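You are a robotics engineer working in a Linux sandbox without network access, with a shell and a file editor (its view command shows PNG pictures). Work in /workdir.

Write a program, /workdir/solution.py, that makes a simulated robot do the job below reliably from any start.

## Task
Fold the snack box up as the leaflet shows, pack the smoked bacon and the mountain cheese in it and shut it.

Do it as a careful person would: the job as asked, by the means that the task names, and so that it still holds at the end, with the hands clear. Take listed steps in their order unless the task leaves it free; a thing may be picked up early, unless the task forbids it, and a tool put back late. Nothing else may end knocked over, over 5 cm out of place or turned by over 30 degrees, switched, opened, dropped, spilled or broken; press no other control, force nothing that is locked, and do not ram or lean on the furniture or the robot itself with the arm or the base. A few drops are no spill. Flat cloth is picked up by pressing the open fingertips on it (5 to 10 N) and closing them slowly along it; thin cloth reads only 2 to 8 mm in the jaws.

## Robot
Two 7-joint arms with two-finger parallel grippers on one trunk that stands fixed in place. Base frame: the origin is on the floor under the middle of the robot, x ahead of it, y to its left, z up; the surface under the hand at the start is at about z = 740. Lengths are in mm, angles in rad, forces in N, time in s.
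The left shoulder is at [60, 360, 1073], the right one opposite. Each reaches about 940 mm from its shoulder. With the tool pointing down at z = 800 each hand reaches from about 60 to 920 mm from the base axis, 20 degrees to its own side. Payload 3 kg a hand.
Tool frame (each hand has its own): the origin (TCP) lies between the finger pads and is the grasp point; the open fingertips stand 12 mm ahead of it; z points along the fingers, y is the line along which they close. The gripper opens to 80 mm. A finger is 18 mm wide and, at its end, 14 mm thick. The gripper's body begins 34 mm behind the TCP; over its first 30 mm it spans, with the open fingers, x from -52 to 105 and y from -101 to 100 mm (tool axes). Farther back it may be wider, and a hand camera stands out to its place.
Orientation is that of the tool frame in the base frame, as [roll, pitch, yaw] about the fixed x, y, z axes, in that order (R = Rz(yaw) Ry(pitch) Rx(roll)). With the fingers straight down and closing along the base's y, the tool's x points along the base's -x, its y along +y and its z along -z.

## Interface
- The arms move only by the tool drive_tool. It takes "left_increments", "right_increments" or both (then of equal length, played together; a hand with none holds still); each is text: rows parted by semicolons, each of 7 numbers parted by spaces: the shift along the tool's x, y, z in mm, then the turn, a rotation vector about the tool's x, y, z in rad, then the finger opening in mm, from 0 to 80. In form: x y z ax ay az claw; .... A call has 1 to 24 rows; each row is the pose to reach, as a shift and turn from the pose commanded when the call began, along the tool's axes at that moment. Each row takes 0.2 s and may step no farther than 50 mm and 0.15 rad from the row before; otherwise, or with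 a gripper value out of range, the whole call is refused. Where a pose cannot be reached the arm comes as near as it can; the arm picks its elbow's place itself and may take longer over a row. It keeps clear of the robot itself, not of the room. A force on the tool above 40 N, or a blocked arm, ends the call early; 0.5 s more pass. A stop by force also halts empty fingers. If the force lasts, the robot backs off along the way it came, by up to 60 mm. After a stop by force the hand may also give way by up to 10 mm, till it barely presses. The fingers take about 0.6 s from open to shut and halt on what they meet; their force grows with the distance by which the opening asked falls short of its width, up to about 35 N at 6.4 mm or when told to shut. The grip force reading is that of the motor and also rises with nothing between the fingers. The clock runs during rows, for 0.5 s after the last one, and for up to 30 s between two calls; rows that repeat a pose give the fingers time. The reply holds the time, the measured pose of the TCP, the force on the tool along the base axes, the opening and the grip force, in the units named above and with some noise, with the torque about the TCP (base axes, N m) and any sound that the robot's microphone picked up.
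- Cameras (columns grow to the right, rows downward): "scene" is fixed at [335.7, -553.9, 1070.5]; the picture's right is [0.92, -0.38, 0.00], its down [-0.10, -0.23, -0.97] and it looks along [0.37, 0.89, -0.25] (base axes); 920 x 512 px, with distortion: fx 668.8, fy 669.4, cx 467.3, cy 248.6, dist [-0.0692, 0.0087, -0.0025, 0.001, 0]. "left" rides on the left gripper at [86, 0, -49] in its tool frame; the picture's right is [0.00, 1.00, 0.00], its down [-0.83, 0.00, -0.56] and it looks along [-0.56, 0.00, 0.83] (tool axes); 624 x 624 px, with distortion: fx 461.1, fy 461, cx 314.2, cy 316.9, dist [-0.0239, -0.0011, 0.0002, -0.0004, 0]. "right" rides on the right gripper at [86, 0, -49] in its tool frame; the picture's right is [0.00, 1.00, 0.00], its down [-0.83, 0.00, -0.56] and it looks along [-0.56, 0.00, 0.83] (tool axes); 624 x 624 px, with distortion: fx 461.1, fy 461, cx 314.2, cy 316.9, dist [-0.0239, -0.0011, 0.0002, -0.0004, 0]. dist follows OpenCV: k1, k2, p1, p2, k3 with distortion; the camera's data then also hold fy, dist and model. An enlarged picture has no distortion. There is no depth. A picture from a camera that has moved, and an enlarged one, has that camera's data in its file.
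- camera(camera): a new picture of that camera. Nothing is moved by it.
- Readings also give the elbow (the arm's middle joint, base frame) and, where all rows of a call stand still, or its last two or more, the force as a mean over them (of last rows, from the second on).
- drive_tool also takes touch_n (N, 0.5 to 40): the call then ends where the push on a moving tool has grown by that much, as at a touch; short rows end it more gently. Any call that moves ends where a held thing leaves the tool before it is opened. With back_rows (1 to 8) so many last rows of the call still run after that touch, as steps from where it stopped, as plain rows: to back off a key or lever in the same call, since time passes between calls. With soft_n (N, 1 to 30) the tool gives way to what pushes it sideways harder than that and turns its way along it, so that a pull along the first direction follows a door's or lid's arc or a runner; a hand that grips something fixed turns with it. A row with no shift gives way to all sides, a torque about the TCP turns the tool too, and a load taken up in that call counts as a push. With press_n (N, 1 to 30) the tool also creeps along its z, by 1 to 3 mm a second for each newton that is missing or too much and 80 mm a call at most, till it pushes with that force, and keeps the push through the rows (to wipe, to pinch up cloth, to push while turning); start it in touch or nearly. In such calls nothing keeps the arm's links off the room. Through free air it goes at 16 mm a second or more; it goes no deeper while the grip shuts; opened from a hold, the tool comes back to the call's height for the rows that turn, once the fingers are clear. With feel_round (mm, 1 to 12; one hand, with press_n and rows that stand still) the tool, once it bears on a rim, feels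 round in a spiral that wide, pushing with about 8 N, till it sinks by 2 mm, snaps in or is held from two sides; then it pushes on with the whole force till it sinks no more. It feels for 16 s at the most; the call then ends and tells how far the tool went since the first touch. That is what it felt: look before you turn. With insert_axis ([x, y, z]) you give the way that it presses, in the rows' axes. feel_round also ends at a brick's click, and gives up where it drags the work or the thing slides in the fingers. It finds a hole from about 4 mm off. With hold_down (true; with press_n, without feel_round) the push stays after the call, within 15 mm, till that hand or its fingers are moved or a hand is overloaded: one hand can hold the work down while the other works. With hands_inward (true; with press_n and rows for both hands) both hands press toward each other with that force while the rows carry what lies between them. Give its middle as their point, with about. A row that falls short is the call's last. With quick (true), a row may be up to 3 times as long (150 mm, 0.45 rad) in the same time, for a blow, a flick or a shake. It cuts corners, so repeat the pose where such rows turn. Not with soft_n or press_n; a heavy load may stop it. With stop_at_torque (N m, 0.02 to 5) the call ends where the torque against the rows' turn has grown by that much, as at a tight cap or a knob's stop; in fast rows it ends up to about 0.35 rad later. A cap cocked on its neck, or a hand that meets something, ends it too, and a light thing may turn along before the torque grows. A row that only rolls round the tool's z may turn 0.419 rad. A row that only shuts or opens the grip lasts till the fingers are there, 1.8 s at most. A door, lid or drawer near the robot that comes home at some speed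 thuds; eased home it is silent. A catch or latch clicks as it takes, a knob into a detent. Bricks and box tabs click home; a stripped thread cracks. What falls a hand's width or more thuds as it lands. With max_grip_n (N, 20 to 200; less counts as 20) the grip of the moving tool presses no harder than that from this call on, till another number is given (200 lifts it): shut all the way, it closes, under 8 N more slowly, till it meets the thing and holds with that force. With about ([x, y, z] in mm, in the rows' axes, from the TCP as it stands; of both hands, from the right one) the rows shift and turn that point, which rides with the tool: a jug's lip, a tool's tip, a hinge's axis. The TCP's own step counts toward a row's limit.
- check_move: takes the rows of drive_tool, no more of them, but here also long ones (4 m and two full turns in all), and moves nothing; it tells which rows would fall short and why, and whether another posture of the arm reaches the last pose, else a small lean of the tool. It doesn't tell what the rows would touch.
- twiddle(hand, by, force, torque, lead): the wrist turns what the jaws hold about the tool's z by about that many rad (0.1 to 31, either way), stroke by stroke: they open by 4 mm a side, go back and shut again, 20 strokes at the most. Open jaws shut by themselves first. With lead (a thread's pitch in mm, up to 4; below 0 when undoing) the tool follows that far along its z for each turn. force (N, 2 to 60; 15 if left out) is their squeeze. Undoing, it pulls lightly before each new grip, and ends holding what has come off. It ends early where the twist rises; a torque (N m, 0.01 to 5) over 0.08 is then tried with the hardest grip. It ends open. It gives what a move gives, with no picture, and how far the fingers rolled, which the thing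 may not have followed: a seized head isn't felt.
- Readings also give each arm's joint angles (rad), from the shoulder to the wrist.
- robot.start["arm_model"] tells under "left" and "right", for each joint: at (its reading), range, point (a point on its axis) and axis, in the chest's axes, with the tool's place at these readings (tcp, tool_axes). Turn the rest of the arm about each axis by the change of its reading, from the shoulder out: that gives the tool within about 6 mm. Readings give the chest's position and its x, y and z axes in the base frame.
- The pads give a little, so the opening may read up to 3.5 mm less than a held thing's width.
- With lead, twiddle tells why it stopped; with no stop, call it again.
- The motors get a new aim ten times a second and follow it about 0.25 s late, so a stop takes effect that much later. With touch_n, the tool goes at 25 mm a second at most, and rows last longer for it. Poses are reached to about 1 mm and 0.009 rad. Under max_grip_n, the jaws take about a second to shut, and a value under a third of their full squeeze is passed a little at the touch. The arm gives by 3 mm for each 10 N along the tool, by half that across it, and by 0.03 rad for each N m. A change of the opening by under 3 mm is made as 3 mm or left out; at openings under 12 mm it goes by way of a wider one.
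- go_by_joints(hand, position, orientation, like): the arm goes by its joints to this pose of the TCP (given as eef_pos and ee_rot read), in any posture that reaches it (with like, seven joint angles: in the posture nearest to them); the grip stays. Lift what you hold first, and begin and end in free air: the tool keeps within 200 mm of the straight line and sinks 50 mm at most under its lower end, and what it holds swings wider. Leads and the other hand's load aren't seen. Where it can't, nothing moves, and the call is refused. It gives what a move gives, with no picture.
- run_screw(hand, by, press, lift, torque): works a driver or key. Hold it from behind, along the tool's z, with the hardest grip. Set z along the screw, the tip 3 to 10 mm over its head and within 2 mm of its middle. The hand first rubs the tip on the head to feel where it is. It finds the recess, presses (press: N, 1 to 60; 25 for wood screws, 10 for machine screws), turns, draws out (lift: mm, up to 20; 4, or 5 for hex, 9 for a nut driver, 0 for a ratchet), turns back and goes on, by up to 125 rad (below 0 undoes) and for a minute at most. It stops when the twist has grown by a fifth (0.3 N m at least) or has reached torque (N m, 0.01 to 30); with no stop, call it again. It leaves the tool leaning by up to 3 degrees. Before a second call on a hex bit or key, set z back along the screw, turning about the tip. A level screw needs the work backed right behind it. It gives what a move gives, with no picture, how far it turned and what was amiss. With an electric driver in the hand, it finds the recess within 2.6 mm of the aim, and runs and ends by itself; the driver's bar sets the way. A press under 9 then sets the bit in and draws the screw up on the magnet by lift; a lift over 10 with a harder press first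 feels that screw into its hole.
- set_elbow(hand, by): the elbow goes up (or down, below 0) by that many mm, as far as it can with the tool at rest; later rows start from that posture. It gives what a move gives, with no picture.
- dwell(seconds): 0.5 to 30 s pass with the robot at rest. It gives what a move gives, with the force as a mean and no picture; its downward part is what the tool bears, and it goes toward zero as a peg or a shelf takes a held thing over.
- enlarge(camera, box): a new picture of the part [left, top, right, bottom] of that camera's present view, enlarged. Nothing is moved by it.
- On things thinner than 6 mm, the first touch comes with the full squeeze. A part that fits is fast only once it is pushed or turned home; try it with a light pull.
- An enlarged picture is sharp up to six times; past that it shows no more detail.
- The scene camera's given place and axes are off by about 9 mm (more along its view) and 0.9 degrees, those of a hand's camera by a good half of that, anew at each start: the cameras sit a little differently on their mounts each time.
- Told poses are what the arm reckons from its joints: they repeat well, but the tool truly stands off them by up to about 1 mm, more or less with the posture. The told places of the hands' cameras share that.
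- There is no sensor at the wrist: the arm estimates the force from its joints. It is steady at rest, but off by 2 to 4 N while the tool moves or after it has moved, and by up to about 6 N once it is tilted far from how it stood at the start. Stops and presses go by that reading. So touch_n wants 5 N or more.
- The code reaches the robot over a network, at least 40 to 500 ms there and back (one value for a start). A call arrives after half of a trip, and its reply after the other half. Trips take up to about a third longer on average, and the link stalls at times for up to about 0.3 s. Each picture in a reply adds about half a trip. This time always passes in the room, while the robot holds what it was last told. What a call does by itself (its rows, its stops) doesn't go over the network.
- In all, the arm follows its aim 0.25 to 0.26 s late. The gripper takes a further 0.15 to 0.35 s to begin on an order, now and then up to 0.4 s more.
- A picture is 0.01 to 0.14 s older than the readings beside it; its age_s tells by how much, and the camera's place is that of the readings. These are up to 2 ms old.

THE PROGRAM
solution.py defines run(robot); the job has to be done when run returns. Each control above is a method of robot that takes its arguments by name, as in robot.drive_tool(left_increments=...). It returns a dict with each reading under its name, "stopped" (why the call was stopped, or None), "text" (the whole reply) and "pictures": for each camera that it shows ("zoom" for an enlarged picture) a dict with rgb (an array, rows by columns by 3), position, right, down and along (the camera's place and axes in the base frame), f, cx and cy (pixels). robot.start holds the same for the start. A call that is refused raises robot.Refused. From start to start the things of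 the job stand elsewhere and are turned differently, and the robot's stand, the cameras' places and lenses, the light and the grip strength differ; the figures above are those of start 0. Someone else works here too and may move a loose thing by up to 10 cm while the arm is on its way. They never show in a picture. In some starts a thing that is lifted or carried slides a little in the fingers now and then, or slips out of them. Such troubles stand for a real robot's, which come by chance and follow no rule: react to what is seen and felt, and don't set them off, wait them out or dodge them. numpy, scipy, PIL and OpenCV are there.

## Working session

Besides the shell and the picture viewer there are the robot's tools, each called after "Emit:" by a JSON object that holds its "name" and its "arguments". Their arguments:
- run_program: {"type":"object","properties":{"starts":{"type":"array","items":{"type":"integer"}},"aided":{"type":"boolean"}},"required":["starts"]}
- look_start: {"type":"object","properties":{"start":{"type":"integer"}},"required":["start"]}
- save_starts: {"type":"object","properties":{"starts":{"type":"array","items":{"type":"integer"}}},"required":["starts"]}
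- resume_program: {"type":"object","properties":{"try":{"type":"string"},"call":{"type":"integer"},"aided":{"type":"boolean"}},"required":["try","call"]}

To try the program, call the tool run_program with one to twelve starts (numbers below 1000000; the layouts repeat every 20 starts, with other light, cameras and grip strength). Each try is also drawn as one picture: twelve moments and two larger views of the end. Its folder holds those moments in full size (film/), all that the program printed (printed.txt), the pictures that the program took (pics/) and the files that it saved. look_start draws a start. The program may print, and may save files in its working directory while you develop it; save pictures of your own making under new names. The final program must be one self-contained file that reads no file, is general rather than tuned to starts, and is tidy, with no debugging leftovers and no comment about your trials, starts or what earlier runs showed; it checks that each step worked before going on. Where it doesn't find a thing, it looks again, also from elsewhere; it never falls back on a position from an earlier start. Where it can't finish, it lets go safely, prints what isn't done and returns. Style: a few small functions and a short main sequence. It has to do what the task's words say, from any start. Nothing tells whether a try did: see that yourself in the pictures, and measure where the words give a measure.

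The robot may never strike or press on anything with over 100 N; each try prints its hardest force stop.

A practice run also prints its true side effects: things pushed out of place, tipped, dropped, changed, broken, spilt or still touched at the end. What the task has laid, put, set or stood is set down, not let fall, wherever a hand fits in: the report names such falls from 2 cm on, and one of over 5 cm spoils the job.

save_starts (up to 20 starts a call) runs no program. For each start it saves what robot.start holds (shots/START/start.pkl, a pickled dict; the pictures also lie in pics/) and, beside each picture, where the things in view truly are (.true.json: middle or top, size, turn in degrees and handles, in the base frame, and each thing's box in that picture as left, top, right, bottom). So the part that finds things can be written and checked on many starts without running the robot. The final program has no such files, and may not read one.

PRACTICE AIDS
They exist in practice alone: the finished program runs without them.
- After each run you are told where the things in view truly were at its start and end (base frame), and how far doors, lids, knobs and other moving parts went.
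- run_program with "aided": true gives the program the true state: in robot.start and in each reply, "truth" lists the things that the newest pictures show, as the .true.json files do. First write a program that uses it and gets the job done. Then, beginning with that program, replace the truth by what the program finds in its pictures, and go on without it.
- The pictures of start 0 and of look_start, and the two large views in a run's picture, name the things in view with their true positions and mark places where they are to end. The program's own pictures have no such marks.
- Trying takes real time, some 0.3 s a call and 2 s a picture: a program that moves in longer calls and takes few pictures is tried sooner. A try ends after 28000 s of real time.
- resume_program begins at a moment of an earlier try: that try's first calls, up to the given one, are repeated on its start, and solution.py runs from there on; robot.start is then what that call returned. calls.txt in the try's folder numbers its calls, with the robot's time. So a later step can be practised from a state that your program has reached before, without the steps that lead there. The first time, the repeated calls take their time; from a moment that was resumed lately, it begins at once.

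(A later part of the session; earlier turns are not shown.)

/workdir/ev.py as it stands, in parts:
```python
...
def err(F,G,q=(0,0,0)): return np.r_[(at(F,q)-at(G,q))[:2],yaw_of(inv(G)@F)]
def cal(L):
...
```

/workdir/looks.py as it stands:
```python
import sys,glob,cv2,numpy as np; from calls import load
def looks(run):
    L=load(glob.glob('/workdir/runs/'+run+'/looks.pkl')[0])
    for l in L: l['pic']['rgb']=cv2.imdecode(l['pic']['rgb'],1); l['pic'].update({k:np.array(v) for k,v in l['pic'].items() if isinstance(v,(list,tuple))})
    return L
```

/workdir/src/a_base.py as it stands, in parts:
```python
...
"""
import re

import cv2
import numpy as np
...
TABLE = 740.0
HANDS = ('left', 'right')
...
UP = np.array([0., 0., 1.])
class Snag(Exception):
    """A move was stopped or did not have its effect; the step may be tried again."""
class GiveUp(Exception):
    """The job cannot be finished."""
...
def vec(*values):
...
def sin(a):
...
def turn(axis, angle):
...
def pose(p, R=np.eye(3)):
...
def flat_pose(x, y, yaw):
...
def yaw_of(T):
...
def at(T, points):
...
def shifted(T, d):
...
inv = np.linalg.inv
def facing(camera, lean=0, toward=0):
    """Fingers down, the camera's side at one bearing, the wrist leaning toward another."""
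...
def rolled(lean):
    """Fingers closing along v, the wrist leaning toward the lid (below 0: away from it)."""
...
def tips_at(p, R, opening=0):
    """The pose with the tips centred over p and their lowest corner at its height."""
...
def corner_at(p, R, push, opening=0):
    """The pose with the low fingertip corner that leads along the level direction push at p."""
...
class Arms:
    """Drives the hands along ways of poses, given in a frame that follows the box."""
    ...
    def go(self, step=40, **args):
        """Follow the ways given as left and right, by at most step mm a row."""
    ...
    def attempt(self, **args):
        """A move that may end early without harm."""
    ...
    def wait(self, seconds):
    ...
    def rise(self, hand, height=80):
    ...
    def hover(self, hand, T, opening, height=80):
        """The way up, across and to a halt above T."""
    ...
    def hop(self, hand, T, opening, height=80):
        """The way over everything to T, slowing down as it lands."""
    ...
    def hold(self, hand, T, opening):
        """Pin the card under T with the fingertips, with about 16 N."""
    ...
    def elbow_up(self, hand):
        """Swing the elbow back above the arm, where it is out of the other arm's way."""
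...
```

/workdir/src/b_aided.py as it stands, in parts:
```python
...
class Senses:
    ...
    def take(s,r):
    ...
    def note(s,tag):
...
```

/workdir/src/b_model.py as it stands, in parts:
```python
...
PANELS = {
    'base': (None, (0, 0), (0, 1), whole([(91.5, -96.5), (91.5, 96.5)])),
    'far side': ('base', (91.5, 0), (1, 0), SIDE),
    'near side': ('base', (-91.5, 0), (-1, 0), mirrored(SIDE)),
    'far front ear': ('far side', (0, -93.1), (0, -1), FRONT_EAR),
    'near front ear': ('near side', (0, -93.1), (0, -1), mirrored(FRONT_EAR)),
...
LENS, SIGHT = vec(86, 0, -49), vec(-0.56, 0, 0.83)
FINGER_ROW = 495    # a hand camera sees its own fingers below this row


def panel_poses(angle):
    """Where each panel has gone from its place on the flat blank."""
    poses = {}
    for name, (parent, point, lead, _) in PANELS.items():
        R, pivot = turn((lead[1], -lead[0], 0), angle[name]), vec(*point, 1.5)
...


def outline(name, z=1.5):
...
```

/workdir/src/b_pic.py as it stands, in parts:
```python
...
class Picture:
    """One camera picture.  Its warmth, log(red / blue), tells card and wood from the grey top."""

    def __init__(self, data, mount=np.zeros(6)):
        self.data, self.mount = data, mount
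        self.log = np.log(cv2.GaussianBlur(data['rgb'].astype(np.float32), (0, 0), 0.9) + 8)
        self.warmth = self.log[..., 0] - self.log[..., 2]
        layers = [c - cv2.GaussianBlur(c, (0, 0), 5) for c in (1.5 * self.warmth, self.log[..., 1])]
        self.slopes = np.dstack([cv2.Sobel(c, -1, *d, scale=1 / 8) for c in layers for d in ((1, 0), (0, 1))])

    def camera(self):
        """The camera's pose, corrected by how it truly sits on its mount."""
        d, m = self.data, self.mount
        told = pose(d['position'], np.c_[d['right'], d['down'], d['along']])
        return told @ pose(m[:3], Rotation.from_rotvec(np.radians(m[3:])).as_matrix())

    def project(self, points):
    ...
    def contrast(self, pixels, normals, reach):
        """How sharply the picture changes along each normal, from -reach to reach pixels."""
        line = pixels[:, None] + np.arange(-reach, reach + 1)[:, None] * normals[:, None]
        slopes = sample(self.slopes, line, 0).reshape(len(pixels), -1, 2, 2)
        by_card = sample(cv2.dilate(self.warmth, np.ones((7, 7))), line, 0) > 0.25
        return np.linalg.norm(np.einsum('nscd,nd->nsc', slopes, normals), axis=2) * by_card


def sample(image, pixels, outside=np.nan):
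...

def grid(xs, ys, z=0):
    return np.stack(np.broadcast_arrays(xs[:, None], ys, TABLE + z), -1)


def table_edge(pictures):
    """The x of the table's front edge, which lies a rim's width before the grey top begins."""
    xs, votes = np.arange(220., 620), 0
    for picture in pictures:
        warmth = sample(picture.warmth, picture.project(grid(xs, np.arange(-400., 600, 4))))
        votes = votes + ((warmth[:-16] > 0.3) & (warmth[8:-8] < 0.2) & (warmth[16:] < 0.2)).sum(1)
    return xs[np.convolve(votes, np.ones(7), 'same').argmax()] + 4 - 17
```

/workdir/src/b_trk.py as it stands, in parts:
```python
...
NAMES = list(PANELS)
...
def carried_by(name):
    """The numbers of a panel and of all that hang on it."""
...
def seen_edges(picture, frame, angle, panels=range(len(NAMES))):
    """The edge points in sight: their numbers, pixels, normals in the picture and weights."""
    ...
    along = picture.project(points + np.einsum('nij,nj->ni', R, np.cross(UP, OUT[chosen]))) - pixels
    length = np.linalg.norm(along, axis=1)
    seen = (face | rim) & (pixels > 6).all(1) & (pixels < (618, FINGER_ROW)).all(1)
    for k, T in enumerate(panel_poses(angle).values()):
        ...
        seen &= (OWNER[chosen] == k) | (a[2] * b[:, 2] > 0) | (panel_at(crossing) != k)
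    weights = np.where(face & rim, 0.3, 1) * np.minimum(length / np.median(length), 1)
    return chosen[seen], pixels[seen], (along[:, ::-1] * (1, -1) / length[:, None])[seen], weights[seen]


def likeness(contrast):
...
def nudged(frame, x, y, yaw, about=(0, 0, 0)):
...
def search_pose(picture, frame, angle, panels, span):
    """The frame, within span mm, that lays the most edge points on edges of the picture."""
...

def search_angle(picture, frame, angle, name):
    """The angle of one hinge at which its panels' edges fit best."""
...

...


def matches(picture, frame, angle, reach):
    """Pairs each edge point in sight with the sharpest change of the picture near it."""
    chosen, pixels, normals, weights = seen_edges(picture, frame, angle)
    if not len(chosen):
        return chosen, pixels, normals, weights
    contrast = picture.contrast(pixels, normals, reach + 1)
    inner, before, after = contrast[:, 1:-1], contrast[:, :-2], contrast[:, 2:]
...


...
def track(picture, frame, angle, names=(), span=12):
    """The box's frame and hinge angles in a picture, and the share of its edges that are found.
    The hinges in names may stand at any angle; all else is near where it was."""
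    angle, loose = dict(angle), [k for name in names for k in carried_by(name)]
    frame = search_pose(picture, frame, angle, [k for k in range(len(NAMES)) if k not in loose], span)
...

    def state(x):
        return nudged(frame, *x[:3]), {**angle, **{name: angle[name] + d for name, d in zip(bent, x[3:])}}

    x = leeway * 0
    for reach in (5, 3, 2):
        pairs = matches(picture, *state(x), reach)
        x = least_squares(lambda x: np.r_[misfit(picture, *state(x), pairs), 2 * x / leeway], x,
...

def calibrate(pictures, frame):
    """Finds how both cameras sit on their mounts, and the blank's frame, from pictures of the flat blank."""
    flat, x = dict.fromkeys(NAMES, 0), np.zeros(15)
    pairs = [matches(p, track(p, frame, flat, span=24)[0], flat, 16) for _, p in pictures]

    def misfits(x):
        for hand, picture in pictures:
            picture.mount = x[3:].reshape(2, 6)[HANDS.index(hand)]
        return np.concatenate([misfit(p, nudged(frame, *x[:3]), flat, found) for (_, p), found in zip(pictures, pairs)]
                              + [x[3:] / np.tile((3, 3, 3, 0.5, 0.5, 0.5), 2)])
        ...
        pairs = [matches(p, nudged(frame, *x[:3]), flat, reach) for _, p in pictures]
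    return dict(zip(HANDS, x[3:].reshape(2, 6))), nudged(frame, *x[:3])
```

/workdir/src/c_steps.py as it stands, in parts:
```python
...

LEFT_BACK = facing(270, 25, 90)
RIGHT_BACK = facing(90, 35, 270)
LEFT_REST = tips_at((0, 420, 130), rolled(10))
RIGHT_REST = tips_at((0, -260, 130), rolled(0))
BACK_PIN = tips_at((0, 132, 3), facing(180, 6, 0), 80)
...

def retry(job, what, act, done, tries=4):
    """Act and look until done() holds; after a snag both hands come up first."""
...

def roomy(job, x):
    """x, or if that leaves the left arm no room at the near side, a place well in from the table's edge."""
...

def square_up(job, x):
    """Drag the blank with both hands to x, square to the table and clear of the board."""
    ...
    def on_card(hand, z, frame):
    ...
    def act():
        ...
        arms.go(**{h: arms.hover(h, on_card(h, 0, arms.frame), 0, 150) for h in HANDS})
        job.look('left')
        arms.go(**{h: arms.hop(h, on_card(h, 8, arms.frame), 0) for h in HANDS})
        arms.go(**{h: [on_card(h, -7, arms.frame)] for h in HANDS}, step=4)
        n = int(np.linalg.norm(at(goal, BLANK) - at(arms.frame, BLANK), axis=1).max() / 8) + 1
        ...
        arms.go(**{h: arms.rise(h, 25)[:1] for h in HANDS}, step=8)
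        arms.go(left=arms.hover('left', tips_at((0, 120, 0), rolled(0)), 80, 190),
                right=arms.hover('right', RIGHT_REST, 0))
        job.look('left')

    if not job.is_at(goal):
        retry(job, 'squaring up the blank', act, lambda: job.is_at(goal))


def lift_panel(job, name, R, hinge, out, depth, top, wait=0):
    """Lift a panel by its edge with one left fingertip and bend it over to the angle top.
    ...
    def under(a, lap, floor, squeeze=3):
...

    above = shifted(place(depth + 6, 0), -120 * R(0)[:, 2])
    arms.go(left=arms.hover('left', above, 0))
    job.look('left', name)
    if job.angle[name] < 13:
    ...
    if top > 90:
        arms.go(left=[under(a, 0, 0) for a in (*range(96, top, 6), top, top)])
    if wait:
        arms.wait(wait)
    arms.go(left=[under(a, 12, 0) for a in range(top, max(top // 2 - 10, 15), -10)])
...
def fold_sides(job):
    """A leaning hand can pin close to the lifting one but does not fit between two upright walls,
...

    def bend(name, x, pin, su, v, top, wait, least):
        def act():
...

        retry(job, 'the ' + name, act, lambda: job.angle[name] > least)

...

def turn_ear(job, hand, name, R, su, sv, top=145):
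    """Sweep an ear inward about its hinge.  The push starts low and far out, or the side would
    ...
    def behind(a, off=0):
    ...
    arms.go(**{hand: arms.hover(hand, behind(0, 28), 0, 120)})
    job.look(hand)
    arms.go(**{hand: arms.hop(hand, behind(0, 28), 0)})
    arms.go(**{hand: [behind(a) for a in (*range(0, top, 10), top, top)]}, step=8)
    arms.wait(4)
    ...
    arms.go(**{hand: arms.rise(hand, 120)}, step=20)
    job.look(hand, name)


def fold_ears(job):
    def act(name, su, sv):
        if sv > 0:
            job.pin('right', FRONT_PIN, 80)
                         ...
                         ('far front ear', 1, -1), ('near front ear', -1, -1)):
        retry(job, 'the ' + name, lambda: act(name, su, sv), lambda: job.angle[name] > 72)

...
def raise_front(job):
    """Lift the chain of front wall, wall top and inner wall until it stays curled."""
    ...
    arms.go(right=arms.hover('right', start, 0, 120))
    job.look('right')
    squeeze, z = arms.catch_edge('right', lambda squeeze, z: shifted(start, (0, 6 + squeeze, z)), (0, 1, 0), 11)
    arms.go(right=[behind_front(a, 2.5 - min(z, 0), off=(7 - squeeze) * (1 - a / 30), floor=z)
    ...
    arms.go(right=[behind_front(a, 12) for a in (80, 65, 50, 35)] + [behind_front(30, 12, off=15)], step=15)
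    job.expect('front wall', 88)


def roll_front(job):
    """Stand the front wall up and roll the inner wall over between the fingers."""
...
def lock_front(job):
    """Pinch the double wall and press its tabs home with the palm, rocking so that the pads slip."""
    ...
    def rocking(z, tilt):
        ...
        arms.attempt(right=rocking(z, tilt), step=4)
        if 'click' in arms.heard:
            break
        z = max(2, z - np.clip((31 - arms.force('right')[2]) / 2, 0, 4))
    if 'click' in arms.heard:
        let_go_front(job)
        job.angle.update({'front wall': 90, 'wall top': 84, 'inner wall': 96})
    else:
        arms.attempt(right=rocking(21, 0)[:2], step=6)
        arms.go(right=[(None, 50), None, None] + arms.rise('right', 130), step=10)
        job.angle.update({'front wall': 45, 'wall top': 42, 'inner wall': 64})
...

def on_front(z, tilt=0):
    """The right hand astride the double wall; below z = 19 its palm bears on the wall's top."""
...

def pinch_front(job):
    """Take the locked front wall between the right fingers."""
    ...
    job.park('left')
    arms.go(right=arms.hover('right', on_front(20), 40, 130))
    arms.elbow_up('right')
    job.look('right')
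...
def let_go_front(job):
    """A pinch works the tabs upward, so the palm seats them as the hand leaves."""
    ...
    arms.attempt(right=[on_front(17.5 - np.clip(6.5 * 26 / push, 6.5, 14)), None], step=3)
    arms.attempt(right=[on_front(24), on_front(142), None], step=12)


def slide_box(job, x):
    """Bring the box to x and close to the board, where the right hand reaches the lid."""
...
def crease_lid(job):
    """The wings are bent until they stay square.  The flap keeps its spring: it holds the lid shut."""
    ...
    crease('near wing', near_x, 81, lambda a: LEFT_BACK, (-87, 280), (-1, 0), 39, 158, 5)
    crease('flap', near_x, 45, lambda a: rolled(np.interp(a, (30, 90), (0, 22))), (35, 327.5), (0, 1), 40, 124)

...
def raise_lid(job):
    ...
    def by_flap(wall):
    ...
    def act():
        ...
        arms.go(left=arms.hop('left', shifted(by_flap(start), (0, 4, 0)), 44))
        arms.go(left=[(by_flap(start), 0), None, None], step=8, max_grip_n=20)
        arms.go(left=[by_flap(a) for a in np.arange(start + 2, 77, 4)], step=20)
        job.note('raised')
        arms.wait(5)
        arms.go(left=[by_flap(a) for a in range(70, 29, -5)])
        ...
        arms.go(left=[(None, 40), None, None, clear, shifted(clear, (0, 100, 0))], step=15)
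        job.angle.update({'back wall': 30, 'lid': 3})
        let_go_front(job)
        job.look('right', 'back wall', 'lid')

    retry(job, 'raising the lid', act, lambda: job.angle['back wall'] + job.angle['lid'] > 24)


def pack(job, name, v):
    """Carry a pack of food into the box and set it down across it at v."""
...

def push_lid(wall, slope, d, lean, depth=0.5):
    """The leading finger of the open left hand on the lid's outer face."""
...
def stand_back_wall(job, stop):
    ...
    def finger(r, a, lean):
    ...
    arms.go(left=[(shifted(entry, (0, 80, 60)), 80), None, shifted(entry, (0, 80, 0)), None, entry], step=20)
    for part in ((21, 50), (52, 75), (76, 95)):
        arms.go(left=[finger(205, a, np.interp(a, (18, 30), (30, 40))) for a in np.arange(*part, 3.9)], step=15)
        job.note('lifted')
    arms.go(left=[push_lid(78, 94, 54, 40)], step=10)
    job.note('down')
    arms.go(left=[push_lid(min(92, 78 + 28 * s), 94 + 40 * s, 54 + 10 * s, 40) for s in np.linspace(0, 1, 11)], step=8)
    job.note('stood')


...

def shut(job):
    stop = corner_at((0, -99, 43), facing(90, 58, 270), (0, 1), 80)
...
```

```bash
cd /workdir
cat >> src/b_pic.py <<'E'


def block(x0, x1, half_width, z0, z1):
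    return vec(*[(x, y, z) for x in (x0, x1) for y in (-half_width, half_width) for z in (z0, z1)])


def locate(pictures, likely, parts, guess, reach, turns, cell, edge):
    """Search about a guess for a thing made of convex parts.  likely(picture) runs from -1 to 1
    for each pixel.  Returns the pose and a score that is 2 if all inside fits and nothing around."""
    half = int(max(np.abs(part[:, :2]).max() for part in parts) * 1.5 / cell) + 6
    cells = np.arange(-half - reach // cell, half + reach // cell + 1) * cell
    points = grid(guess[0, 3] + cells, guess[1, 3] + cells)
    views = [sample(likely(p)[:FINGER_ROW], p.project(points)) for p in pictures]
    evidence = np.nansum(views, 0) / np.maximum(np.isfinite(views).sum(0), 1) * (points[..., 0] > edge)
    eye, best = pictures[0].camera()[:3, 3], (guess, -9)
    for yaw in turns:
        T, inside = guess @ pose((0, 0, 0), turn(UP, yaw)), np.zeros((2 * half + 1,) * 2, np.float32)
        for part in parts:
            rays = at(T, part) - eye
            shadow = eye + rays * (TABLE - eye[2]) / rays[:, 2:] - guess[:3, 3]
            cv2.fillConvexPoly(inside, cv2.convexHull(np.int32(8 * (shadow[:, 1::-1] / cell + half))), 1, shift=3)
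        around = cv2.dilate(inside, cv2.getStructuringElement(cv2.MORPH_ELLIPSE, (11, 11))) - inside
        score = cv2.filter2D(evidence, -1, inside / inside.sum() - around / around.sum())[half:-half, half:-half]
        i, j = np.unravel_index(score.argmax(), score.shape)
        if score[i, j] > best[1]:
            best = shifted(T, (cells[i + half], cells[j + half], 0)), score[i, j]
    return best


def warm(picture):
    return np.clip((picture.warmth - 0.22) / 0.12, -1, 1)


def tinted(tint):
    """Green against red and blue is high on the cheese, low on the bacon and near 0 on all else."""
    return lambda picture: np.clip((picture.log @ np.float32((-1, 2, -1)) / tint - 1) * 3, -1, 1)
E
cat > /tmp/s6.py <<'E'
import sys; sys.path.insert(0,'/workdir')
from ev import *
FOOD={'bacon':(57.5,25,-0.17),'cheese':(52.5,26,0.32)}
for r in sys.argv[1:]:
    L=looks(r); P=[Picture(l['pic']) for l in L[:2]]; e=table_edge(P); t=time.time()
    F,s=locate(P,warm,[outline(n) for n in PANELS],flat_pose(600,100,0),400,range(-90,91,3),5,e+22); t=time.time()-t
    print(r,'blank',err(F,L[1]['frame']),'%.2f %.1fs'%(s,t),end=' ')
    B,s=locate(P[::-1],warm,[block(-75,75,95,0,8)],flat_pose(600,-100,0),400,range(-90,90,3),4,e+22)
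    b=[l['truth']['board'] for l in L if 'board' in l['truth']][0]; G=flat_pose(*b['centre'][:2],b['yaw']); print('board',err(B,G),'%.2f'%s)
    m=cal(L)[0]
    for i,l in enumerate(L):
        if l['hand']=='right' and (l['tag']=='food' or L[i-1]['tag']=='food' or i==1):
            p=Picture(l['pic'],m['right']); out=[]
            for n,(a,w,tint) in FOOD.items():
                t=l['truth'].get(n); g=G if l['tag']!='look' else l['frame']; z=8 if l['tag']!='look' else 3
                parts=[block(31,a,w,z,z+19),block(-a,-31,w,z,z+19)]
                T,s=locate([p],tinted(tint),parts,g,180,range(0,180,6),3,0)
                T,s=locate([p],tinted(tint),parts,T,15,range(-6,7,2),1.5,0)
                e=err(T,flat_pose(*t['centre'][:2],t['yaw'])) if t else vec(0,0,0); e[2]=(e[2]+90)%180-90
                out.append('%s %s %.2f'%(n,e if t else None,s))
            print('   ',i,l['tag'],*out)
E
python /tmp/s6.py 058_start0 058_start3 058_start6 058_start8 058_start12 057_start6
```

```text
058_start0 blank [-3.7 -6.6 -0.2] 0.73 0.5s board [ -98. -315.   94.] 1.02
    1 survey bacon [ -2.5 184.    2. ] 0.17 cheese [-0.5  1.5  0. ] 1.26
    37 food bacon [-2.5 -2.  -4. ] 0.92 cheese [1. 0. 0.] 1.32
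    38 look bacon [2.8 0.  0.6] 1.23 cheese [18.8 49.5 72.6] 0.20
    39 food bacon [ 214.5 -421.5  -82. ] 0.43 cheese [1. 0. 0.] 1.32
    40 look bacon [2.8 3.  0.6] 1.12 cheese [-0.2  0.5 -1.4] 1.27
058_start3 blank [-1.9 -7.6  1.2] 0.69 0.4s board [ -83. -315.   10.] 1.04
    1 survey bacon [  3. -10.  -6.] 0.75 cheese [ 2.  -3.5  0. ] 0.72
    37 food bacon [1.5 0.5 2. ] 1.21 cheese [-1.  1. -2.] 1.13
    39 food bacon [2. 2. 1.] 1.18 cheese [-1.  1. -2.] 1.13
    40 look bacon [1.7 0.  0.4] 1.25 cheese [ 25.7  93.  -20.6] 0.20
    41 food bacon [ -7. -92.  21.] 0.18 cheese [ 0.5 -0.5  0. ] 1.13
    42 look bacon [3.2 1.5 4.4] 1.10 cheese [ 1.7  0.5 -0.6] 1.28
058_start6 blank [-5.3 -2.2 -0.2] 0.89 0.4s board [-8.  4. -0.] 0.97
    1 survey bacon [ 2.  77.5 -6. ] 0.20 cheese [-0.5 -4.5  0. ] 1.33
058_start8 blank [ 1.  -2.7 -0.6] 1.20 0.5s board [  5.   0. 178.] 1.69
    1 survey bacon [3.  0.5 0. ] 1.16 cheese [ 1.5  0.5 -2. ] 1.27
058_start12 blank [-5.6 -1.3  1.1] 1.52 0.4s board [-11.  -4. 178.] 1.70
    1 survey bacon [-1. -3. -2.] 1.21 cheese [-0.5 -2.5  0. ] 1.28
057_start6 blank [-5.3 -2.2 -0.2] 0.89 0.4s board [-8.  4. -0.] 0.97
    1 survey bacon [ 0.5 77.5 -4. ] 0.19 cheese [-0.5 -4.5 -2. ] 1.33
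```

```bash
cd /workdir; python - <<'E'
s=open('src/b_trk.py').read()
a=s.index("def search_angle("); b=s.index("def matches(")
s=s[:a]+'''def search_angles(picture, frame, angle, names):
    """The angles of one hinge, or of two in a row, at which the edges that they carry fit best."""
    tries, reach = (range(-24, 112, 2), 1) if len(names) == 1 else (range(0, 97, 4), 5)
    expected = [angle[name] for name in names]

    def score(values):
        trial = {**angle, **dict(zip(names, values))}
        _, pixels, normals, weights = seen_edges(picture, frame, trial, carried_by(names[0]))
        fit = likeness(picture.contrast(pixels, normals, reach).max(1)) - 0.4 - reach / 50
        return fit @ weights - min(np.abs(vec(*values) - expected).sum() / 10, 2)

    return dict(zip(names, max([expected, *product(tries, repeat=len(names))], key=score)))


'''+s[b:]
s=s.replace("""    if not len(chosen):
        return chosen, pixels, normals, weights
    contrast =""","    contrast =")
s=s.replace("    length = np.linalg.norm(along, axis=1)\n","    length = np.linalg.norm(along, axis=1) + 1e-9\n")
s=s.replace("np.minimum(length / np.median(length), 1)","np.minimum(length, 1)")
a=s.index("    angle, loose = dict(angle)"); b=s.index("    x = leeway * 0")
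s=s[:a]+'''    loose = carried_by(names[0]) if names else []
    frame = search_pose(picture, frame, angle, [k for k in range(len(NAMES)) if k not in loose], span)
    angle = {**angle, **(search_angles(picture, frame, angle, names) if names else {})}
    bent = [name for name in {*names, *(PANELS[name][0] for name in names)} if abs(angle[name]) > 4]
    leeway = vec(4, 4, 1.5, *[3] * len(bent))

    def state(x):
        return nudged(frame, *x[:3]), {**angle, **{name: angle[name] + d for name, d in zip(bent, x[3:])}}

'''+s[b:]
s=s.replace("    for reach in (5, 3, 2):\n        pairs = matches(picture, *state(x), reach)","    for reach in (6, 4, 3, 2):\n        pairs = matches(picture, *state(x), reach)")
s=s.replace("def calibrate(pictures, frame):","def fit_mounts(pictures, frame):")
s=s.replace("for _, p in pictures]","for p in pictures]").replace("for (_, p), found in zip","for p, found in zip")
s=s.replace("""        for hand, picture in pictures:
            picture.mount = x[3:].reshape(2, 6)[HANDS.index(hand)]
""","""        for picture in pictures:
            picture.mounts.update(zip(HANDS, x[3:].reshape(2, 6)))
""").replace("    return dict(zip(HANDS, x[3:].reshape(2, 6))), nudged(frame, *x[:3])","    return nudged(frame, *x[:3])")
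s=s.replace('''"""Finds how both cameras sit on their mounts, and the blank's frame, from pictures of the flat blank."""''','''"""Corrects both cameras' mounts from pictures of the flat blank; returns the blank's frame."""''')
open('src/b_trk.py','w').write(s)

s=open('src/b_pic.py').read()
s=s.replace("""    def __init__(self, data, mount=np.zeros(6)):
        self.data, self.mount = data, mount
""","""    def __init__(self, hand, data, mounts):
        self.hand, self.data, self.mounts = hand, data, mounts
""").replace("d, m = self.data, self.mount\n","d, m = self.data, self.mounts[self.hand]\n")
s=s.replace("""        line = pixels[:, None]""","""        if not len(pixels):
            return np.zeros((0, 2 * reach + 1))
        line = pixels[:, None]""")
s=s.replace("by_card = sample(cv2.dilate(self.warmth, np.ones((7, 7))), line, 0) > 0.25","by_card = sample(self.warmest, line, 0) > 0.25")
s=s.replace("        layers = [","        self.warmest = cv2.dilate(self.warmth, np.ones((7, 7)))\n        layers = [")
s=s.replace("def grid(xs, ys, z=0):\n    return np.stack(np.broadcast_arrays(xs[:, None], ys, TABLE + z), -1)","def grid(xs, ys):\n    return np.stack(np.broadcast_arrays(xs[:, None], ys, TABLE), -1)")
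s=s.replace("def locate(pictures, likely, parts, guess, reach, turns, cell, edge):","def locate(pictures, likely, parts, guess, reach, turns, cell, edge=0):")
open('src/b_pic.py','w').write(s)
s=open('src/a_base.py').read().replace("import re\n","import re\nfrom itertools import product\n"); open('src/a_base.py','w').write(s)
E
cat > src/b_eyes.py <<'E'


# ---------------------------------------------------------------- what is where

FOOD = {'bacon': (57.5, 25, -0.17), 'cheese': (52.5, 26, 0.32)}    # half length, half width, tint
BOARD = block(-75, 75, 95, 0, 8)
STEEP = facing(180, 15, 0)


class Senses:
    """Keeps the box's frame (in arms.frame), its hinge angles and the board's pose up to date."""

    def __init__(self, robot):
        self.robot, self.arms = robot, Arms(robot)
        self.mounts = dict.fromkeys(HANDS, np.zeros(6))
        self.angle = dict.fromkeys(PANELS, 0.)
        self.board = self.board_side = self.last = None

    def picture(self, hand):
        self.last = Picture(hand, self.robot.camera(camera=hand)['pictures'][hand], self.mounts)
        return self.last

    def view(self, hand, R, target, distance):
        """A picture of a point of the table, from no nearer to the trunk than the arm likes."""
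        arms = self.arms
        T = arms.frame @ pose(vec(*target[:2], 0) - R @ (LENS + distance * SIGHT), R)
        T[0, 3] = max(T[0, 3], 380)
        arms.attempt(**{hand: arms.hover(hand, inv(arms.frame) @ T, 80)})
        return self.picture(hand)

    def survey(self):
        """Find the table's edge, the blank and the board, and learn how the cameras sit."""
        arms, pictures = self.arms, []
        for x, y in ((400, 40), (560, 40), (480, 200), (480, -120)):
            arms.attempt(left=[(pose((x, y + 210, 340), STEEP), 80), None],
                         right=[(pose((x, y - 210, 340), STEEP), 80), None])
            pictures += [self.picture(hand) for hand in HANDS]
            arms.edge = table_edge(pictures)
            blank, fit = locate(pictures, warm, [outline(name) for name in PANELS], flat_pose(x, y, 0), 400,
                                range(-90, 91, 3), 5, arms.edge + 22)
            if len(pictures) > 2 and fit > 0.8 and self.find_board(pictures):
                break
        else:
            raise GiveUp('finding the blank and the board')
        arms.frame = self.calibrate(blank)
        arms.edge = table_edge(pictures)
        self.find_board(pictures)

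    def find_board(self, pictures):
        pictures = [picture for picture in pictures if picture.hand == 'right']
        cheese, _ = locate(pictures, tinted(FOOD['cheese'][2]), [block(-50, 50, 25, 8, 27)],
                           flat_pose(600, -100, 0), 400, range(0, 180, 15), 5, self.arms.edge + 22)
        self.board, fit = locate(pictures, warm, [BOARD], cheese, 120, range(0, 180, 3), 3, self.arms.edge + 22)
        self.board_side = at(self.board, BOARD)[:, 1].max()
        return fit > 1

    def calibrate(self, blank):
        """Both cameras look at the blank from several sides."""
        views = (('right', facing(180, 15, 270), -40, 360), ('right', facing(130, 20, 270), -80, 280),
                 ('right', facing(250, 15, 270), -80, 280), ('left', STEEP, -40, 360),
                 ('left', facing(110), 100, 300), ('left', STEEP, 240, 320), ('left', LEFT_BACK, 160, 280))
        pictures, arms = [], self.arms
        for hand, R, v, distance in views:
            aside = 'left' if hand == 'right' else 'right'
            arms.attempt(**{aside: [pose((500, 480 if aside == 'left' else -300, 300), STEEP)]})
            pictures.append(self.view(hand, R, at(blank, (0, v, 0)), distance))
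        frame = fit_mounts(pictures, blank)
        if np.median([track(picture, frame, self.angle)[2] for picture in pictures]) < 0.6:
            raise Snag('the blank is not where it was seen')
        return frame

    def look(self, hand, *names):
        """Follow a small move of the box, and measure the named hinges."""
        frame, angle, share = track(self.picture(hand), self.arms.frame, self.angle, names)
        if share < 0.45:
            raise Snag('the box is not where it was')
        self.arms.frame, self.angle = frame, angle

    def find_box(self, *names):
        """Look for the box from high up, wherever it has got to, and measure the named hinges."""
        parts = [at(T, outline(name)) for name, T in panel_poses(self.angle).items()]
        for v, distance in ((50, 240 + 1.2 * self.headroom()), (160, 500), (-60, 500)):
            picture = self.view('left', STEEP, (0, v), distance)
            guess, _ = locate([picture], warm, parts, self.arms.frame, 150, range(-45, 46, 3), 4, self.arms.edge + 22)
            frame, angle, share = max((track(picture, start, self.angle, names, 20) for start in (self.arms.frame, guess)),
                                      key=lambda found: found[2])
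            if share > 0.5:
                self.arms.frame, self.angle = frame, angle
                return
        raise GiveUp('finding the box')

    def headroom(self):
        """A height at which the fingertips pass over all of the box."""
        return max(100, 35 + max(at(T, outline(name))[:, 2].max() for name, T in panel_poses(self.angle).items()))

    def support(self, T):
        """The height of what lies under a pose: the box's floor, the board or the table."""
        for frame, size, height in ((self.arms.frame, (90, 90), 3), (self.board, (75, 95), 8)):
            if (np.abs(at(inv(frame), T[:3, 3])[:2]) < size).all():
                return height
        return 0

    def see_food(self, name, guess):
        """The pose of a pack's underside in the last picture, if it is near the guess.  A pack is
        known by its two coloured ends, on either side of the label."""
        length, width, tint = FOOD[name]
        T = flat_pose(*(self.arms.frame @ guess)[:2, 3], 0)
        for reach, turns, cell in ((200, range(0, 180, 6), 3), (15, range(-6, 7, 2), 1.5)):
            z = self.support(T)
            ends = [block(a, b, width, z, z + 19) for a, b in ((-length, -31), (31, length))]
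            T, fit = locate([self.last], tinted(tint), ends, T, reach, turns, cell, self.arms.edge)
        return inv(self.arms.frame) @ shifted(T, UP * z) if fit > 0.7 else None

    def find_food(self, name):
        """Look for a pack on the board, then in the box and round about."""
        board = inv(self.arms.frame) @ self.board
        for guess, distance in ((board, 300), (np.eye(4), 300), (shifted(board, (60, -80, 0)), 420),
                                (shifted(board, (-60, 80, 0)), 420)):
            self.view('right', STEEP, guess[:3, 3], distance)
            food = self.see_food(name, guess)
            if food is not None:
                return food
        raise GiveUp('finding the ' + name)
E
cat > src/b_job.py <<'E'


class Job(Senses):
    """Adds the moves that all steps share, and knows which hand pins the box."""

    pinned = None

    def expect(self, name, bent_to):
        """A crease springs back by about half."""
        self.angle[name] = np.interp(bent_to, (0, 64, 120, 156), (0, 30, 62, 86))

    def is_at(self, goal, v, slack):
        """Whether the box's middle line, at v, is that near to where it should be."""
        off = inv(goal) @ self.arms.frame
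        return np.abs(at(off, (0, v, 0)) - (0, v, 0)).max() < slack and abs(yaw_of(off)) < slack * 0.35

    def release(self):
        self.arms.attempt(**{h: self.arms.rise(h, 100) for h in HANDS}, step=20)
        self.pinned = None

    def park(self, hand):
        arms, rest = self.arms, LEFT_REST if hand == 'left' else RIGHT_REST
        height = self.headroom()
        arms.attempt(**{hand: arms.rise(hand, height) + arms.hover(hand, rest, arms.opening[hand], height)[2:]})
        arms.elbow_up(hand)

    def pin(self, hand, T, opening):
        """Hold the box down with one hand, unless it does so already."""
        if self.pinned is not None and np.abs(self.pinned - self.arms.frame @ T).max() < 12:
            return
        self.release()
        self.park('left' if hand == 'right' else 'right')
        self.arms.elbow_up(hand)
        self.arms.hold(hand, T, opening)
        self.pinned = self.arms.frame @ T

    def stand_back(self):
        """Let go of whatever is pinched and take both hands away."""
        arms = self.arms
        for hand in HANDS:
            if arms.opening[hand] == 0 and arms.width(hand) > 1.5:
                arms.attempt(**{hand: [(None, min(80, arms.width(hand) + 16)), None, None]})
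        self.release()
        for hand in HANDS:
            self.park(hand)
E
python - <<'E'
s=open('/workdir/src/c_steps.py').read()
def rep(a,b,n=1):
    global s
    assert s.count(a)>=1,a
    s=s.replace(a,b)
head=s[s.index("LEFT_BACK = facing"):s.index("def retry(")]
s=s.replace(head,'')
m=open('/workdir/src/b_model.py').read()
m=m.replace("\n\ndef panel_poses","\n"+head.rstrip('\n')+"\n\n\ndef panel_poses",1).replace("this row\n\nLEFT","this row\nLEFT")
open('/workdir/src/b_model.py','w').write(m)
a=s.index("def retry("); b=s.index("def roomy(")
s=s[:a]+'''def retry(job, what, act, done, *hinges):
    """Act until done() holds.  After a snag the hands stand back, and the box is looked at afresh."""
    for _ in range(5):
        try:
            act()
        except Snag as snag:
            print('%s: %s' % (what, snag))
            job.stand_back()
            job.find_box(*hinges)
        if done():
            return
    raise GiveUp(what)


'''+s[b:]
rep("def square_up(job, x):","def square_up(job, x, slack=10):")
rep("""        job.look('left')
        arms.go(**{h: arms.hop(h, on_card(h, 8, arms.frame), 0) for h in HANDS})
        arms.go(**{h: [on_card(h, -7, arms.frame)] for h in HANDS}, step=4)""","""        job.look('left')
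        arms.go(**{h: arms.hop(h, on_card(h, 6, arms.frame), 0) for h in HANDS})
        arms.go(**{h: [on_card(h, -7, arms.frame)] for h in HANDS}, step=2)""")
rep("""        arms.go(left=arms.hover('left', tips_at((0, 120, 0), rolled(0)), 80, 190),
                right=arms.hover('right', RIGHT_REST, 0))
        job.look('left')

    if not job.is_at(goal):
        retry(job, 'squaring up the blank', act, lambda: job.is_at(goal))""","""        job.park('right')
        job.find_box()

    if not job.is_at(goal, 0, slack):
        retry(job, 'squaring up the blank', act, lambda: job.is_at(goal, 0, slack))""")
rep("""-120 * R(0)[:, 2])
    arms.go(left=arms.hover('left', above, 0))
    job.look('left', name)""","""-160 * R(0)[:, 2])
    arms.go(left=arms.hover('left', above, 0))
    job.look('left')""")
a=s.index("    def bend(name, x, pin"); b=s.index("def turn_ear")
s=s[:a]+'''    def bend(name, pin, su, v, top):
        job.pin('right', pin, 80)
        lift_panel(job, name, lambda a: LEFT_BACK, (91.5 * su, v), (su, 0), 47.5, top, 6)

    def far():
        square_up(job, far_x)
        bend('far side', tips_at((-55, -25, 3), RIGHT_BACK, 80), 1, 25, 154)

    def near():
        square_up(job, near_x, 12)
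        if job.angle['near side'] < 13:
            bend('near side', tips_at((-16, -25, 3), RIGHT_BACK, 80), -1, 25, 55)
        if job.angle['near side'] > 13:
            bend('near side', tips_at((-10, -56, 3), facing(180, 10, 0), 80), -1, 72, 156)

    retry(job, 'the far side', far, lambda: job.angle['far side'] > 76, 'far side')
    retry(job, 'the near side', near, lambda: job.angle['near side'] > 76, 'near side')
    return near_x


'''+s[b:]
rep("""        arms.go(left=[under(a, 0, 0) for a in (*range(96, top, 6), top, top)])
    if wait:
        arms.wait(wait)""","""        arms.go(left=[under(a, 0, 0) for a in (*range(96, top, 6), top, top)])
        arms.wait(wait)""")
rep("top, wait=0):","top, wait):")
rep("(35, 327.5), (0, 1), 40, 124)","(35, 327.5), (0, 1), 40, 123, 0.5)")
rep("""    job.look(hand)
    arms.go(**{hand: arms.hop(hand, behind(0, 28), 0)})
    arms.go(**{hand: [behind(a) for a in (*range(0, top, 10), top, top)]}, step=8)""","""    job.look(hand, name)
    start = int(min(job.angle[name], 0))
    arms.go(**{hand: arms.hop(hand, behind(start, 20), 0)})
    arms.go(**{hand: [behind(a) for a in (*range(start, top, 10), top, top)]}, step=8)""")
rep("def fold_ears(job):\n    def act(name, su, sv):\n","def fold_ears(job, x):\n    def act(name, su, sv):\n        square_up(job, x, 35)\n")
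rep("lambda: job.angle[name] > 72)","lambda: job.angle[name] > 72, name)")
rep("""    job.look('right')
    squeeze, z = arms.catch_edge""","""    if job.angle['front wall'] == 0:
        job.look('right')
    squeeze, z = arms.catch_edge""")
rep("    job.expect('front wall', 88)\n","    job.angle.update({'front wall': 38, 'wall top': 30, 'inner wall': 12})\n")
a=s.index("    if 'click' in arms.heard:\n        let_go_front"); b=s.index("def on_front(")
s=s[:a]+'''    if 'click' not in arms.heard:
        job.angle.update({'front wall': 45, 'wall top': 42, 'inner wall': 64})
        arms.attempt(right=rocking(21, 0)[:2], step=6)
        arms.attempt(right=[(None, 50), None, None] + arms.rise('right', 130), step=10)
        raise Snag('the tabs did not click home')
    job.angle.update({'front wall': 89.5, 'wall top': 88, 'inner wall': 91.5, 'far side': 89.3, 'near side': 89.3,
                      'far front ear': 89.6, 'near front ear': 89.6})
    let_go_front(job)


def fold_front(job, x):
    def act():
        if job.angle['front wall'] == 0:
            square_up(job, x, 20)
        job.pin('left', BACK_PIN, 80)
        raise_front(job)
        roll_front(job)
        lock_front(job)

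    retry(job, 'the front wall', act, lambda: job.angle['front wall'] > 85)


'''+s[b:]
rep("""    arms.go(right=arms.hover('right', on_front(20), 40, 130))
    arms.elbow_up('right')""","""    arms.go(right=arms.hover('right', ABOVE_FRONT, 40))
    arms.elbow_up('right')""")
rep("""    arms.attempt(right=[on_front(24), on_front(142), None], step=12)
""","""    arms.attempt(right=[on_front(24), on_front(70)], step=12)
    job.release()
    arms.go(right=[ABOVE_FRONT, None])
    job.look('right')
""")
rep("def pinch_front(job):","ABOVE_FRONT = shifted(on_front(170), (-40, 20, 0))\n\n\ndef pinch_front(job):")
rep("def slide_box(job, x):","def slide_box(job, x, slack=10):")
rep("""        let_go_front(job)
        job.look('right')

    if not job.is_at(goal):
        retry(job, 'sliding the box', act, lambda: job.is_at(goal))""","""        let_go_front(job)

    if not job.is_at(goal, 200, slack):
        retry(job, 'sliding the box', act, lambda: job.is_at(goal, 200, slack))""")
rep("retry(job, 'the ' + name, act, lambda: job.angle[name] > least)","retry(job, 'the ' + name, act, lambda: job.angle[name] > least, name)")
rep("40, 123, 0.5)\n","40, 123, 0.5)\n    return near_x\n")
rep("""        job.note('raised')
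""","")
rep("""        arms.go(left=[(by_flap(start), 0), None, None], step=8, max_grip_n=20)
""","""        arms.go(left=[(by_flap(start), 0), None, None], step=8, max_grip_n=20)
        if arms.width('left') < 1:
            raise Snag('the flap is not between the fingers')
""")
rep("""        job.angle.update({'back wall': 30, 'lid': 3})
        let_go_front(job)
        job.look('right', 'back wall', 'lid')

    retry(job, 'raising the lid', act, lambda: job.angle['back wall'] + job.angle['lid'] > 24)""","""        job.angle.update({'back wall': 24, 'lid': 3})
        let_go_front(job)
        job.park('right')
        job.find_box('back wall', 'lid')

    retry(job, 'raising the lid', act, lambda: job.angle['back wall'] + job.angle['lid'] > 19, 'back wall', 'lid')""")
a=s.index("def pack("); b=s.index("def push_lid(")
s=s[:a]+'''def take(job, name):
    """Look at a pack once more from right above it, since it may have been moved, and grip it."""
    arms, food = job.arms, job.find_food(name)

    def grip():
        bearing = (yaw_of(food) - 115) % 180 + 115
        return tips_at((*food[:2, 3], max(food[2, 3] + 4, 7)), facing(bearing))

    for _ in range(3):
        arms.go(right=arms.hover('right', grip(), 72, 120))
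        job.picture('right')
        was, food = food, job.see_food(name, food)
        if food is None:
            raise Snag('it is not where it was')
        if np.linalg.norm(food[:2, 3] - was[:2, 3]) < 15:
            break
    arms.go(right=arms.hop('right', shifted(grip(), UP * 22), 72))
    arms.go(right=[grip()], step=5, touch_n=9)
    arms.go(right=[(None, 0), None, None], max_grip_n=20)
    if not 42 < arms.width('right') < 60:
        raise Snag('it is not between the fingers')


def pack(job, name, v):
    """Carry a pack of food into the box and set it down across it at v."""
    arms, seat = job.arms, tips_at((0, v, 7), rolled(0))

    def act():
        job.park('left')
        take(job, name)
        arms.go(right=arms.hop('right', shifted(seat, UP * 14), 0, 68), step=25)
        if arms.width('right') < 42:
            raise Snag('it slipped out')
        arms.attempt(right=[seat], step=3, touch_n=8)
        arms.go(right=[(None, arms.width('right') + 10), None, None] + arms.rise('right', 90), step=15)

    def packed():
        job.view('right', STEEP, (0, v - 30), 260)
        food = job.see_food(name, seat)
        return food is not None and np.abs(food[:2, 3] - (0, v)).max() < 14 and abs(sin(yaw_of(food))) < 0.2

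    retry(job, 'packing the ' + name, act, packed)


'''+s[b:]
rep("""    for part in ((21, 50), (52, 75), (76, 95)):
        arms.go(left=[finger(205, a, np.interp(a, (18, 30), (30, 40))) for a in np.arange(*part, 3.9)], step=15)
        job.note('lifted')
""","""    arms.go(left=[finger(205, a, np.interp(a, (18, 30), (30, 40))) for a in np.arange(21, 93, 3.9)], step=15)
""")
rep("    job.note('down')\n",""); rep("    job.note('stood')\n","")
a=s.index("def shut(")
s=s[:a]+'''def shut(job, x):
    stop = corner_at((0, -99, 43), facing(90, 58, 270), (0, 1), 80)

    def act():
        slide_box(job, x, 20)
        job.park('left')
        stand_back_wall(job, stop)
        tuck_lid(job, stop)
        job.angle.update({'back wall': 90, 'lid': 91, 'far back ear': 90, 'near back ear': 90})
        job.park('right')
        job.arms.wait(3)
        job.find_box('back wall', 'lid')

    retry(job, 'shutting the lid', act, lambda: job.angle['back wall'] > 82 and job.angle['back wall'] + job.angle['lid'] > 177,
          'back wall', 'lid')


def run(robot):
    job = Job(robot)
    try:
        job.survey()
        x = fold_sides(job)
        fold_ears(job, x)
        fold_front(job, x)
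        x = crease_lid(job)
        raise_lid(job)
        pack(job, 'bacon', 46)
        pack(job, 'cheese', -29)
        shut(job, x)
        print('The box is folded, packed and shut.')
    except (GiveUp, Snag) as what:
        job.stand_back()
        print('Not done: %s, and all that follows it.' % what)
'''
open('/workdir/src/c_steps.py','w').write(s)
E
grep -n "arms.frame = \|self.frame, self.edge" src/a_base.py src/b_eyes.py
```

```text
src/a_base.py:126:        self.frame, self.edge = np.eye(4), None
src/b_eyes.py:45:        arms.frame = self.calibrate(blank)
```

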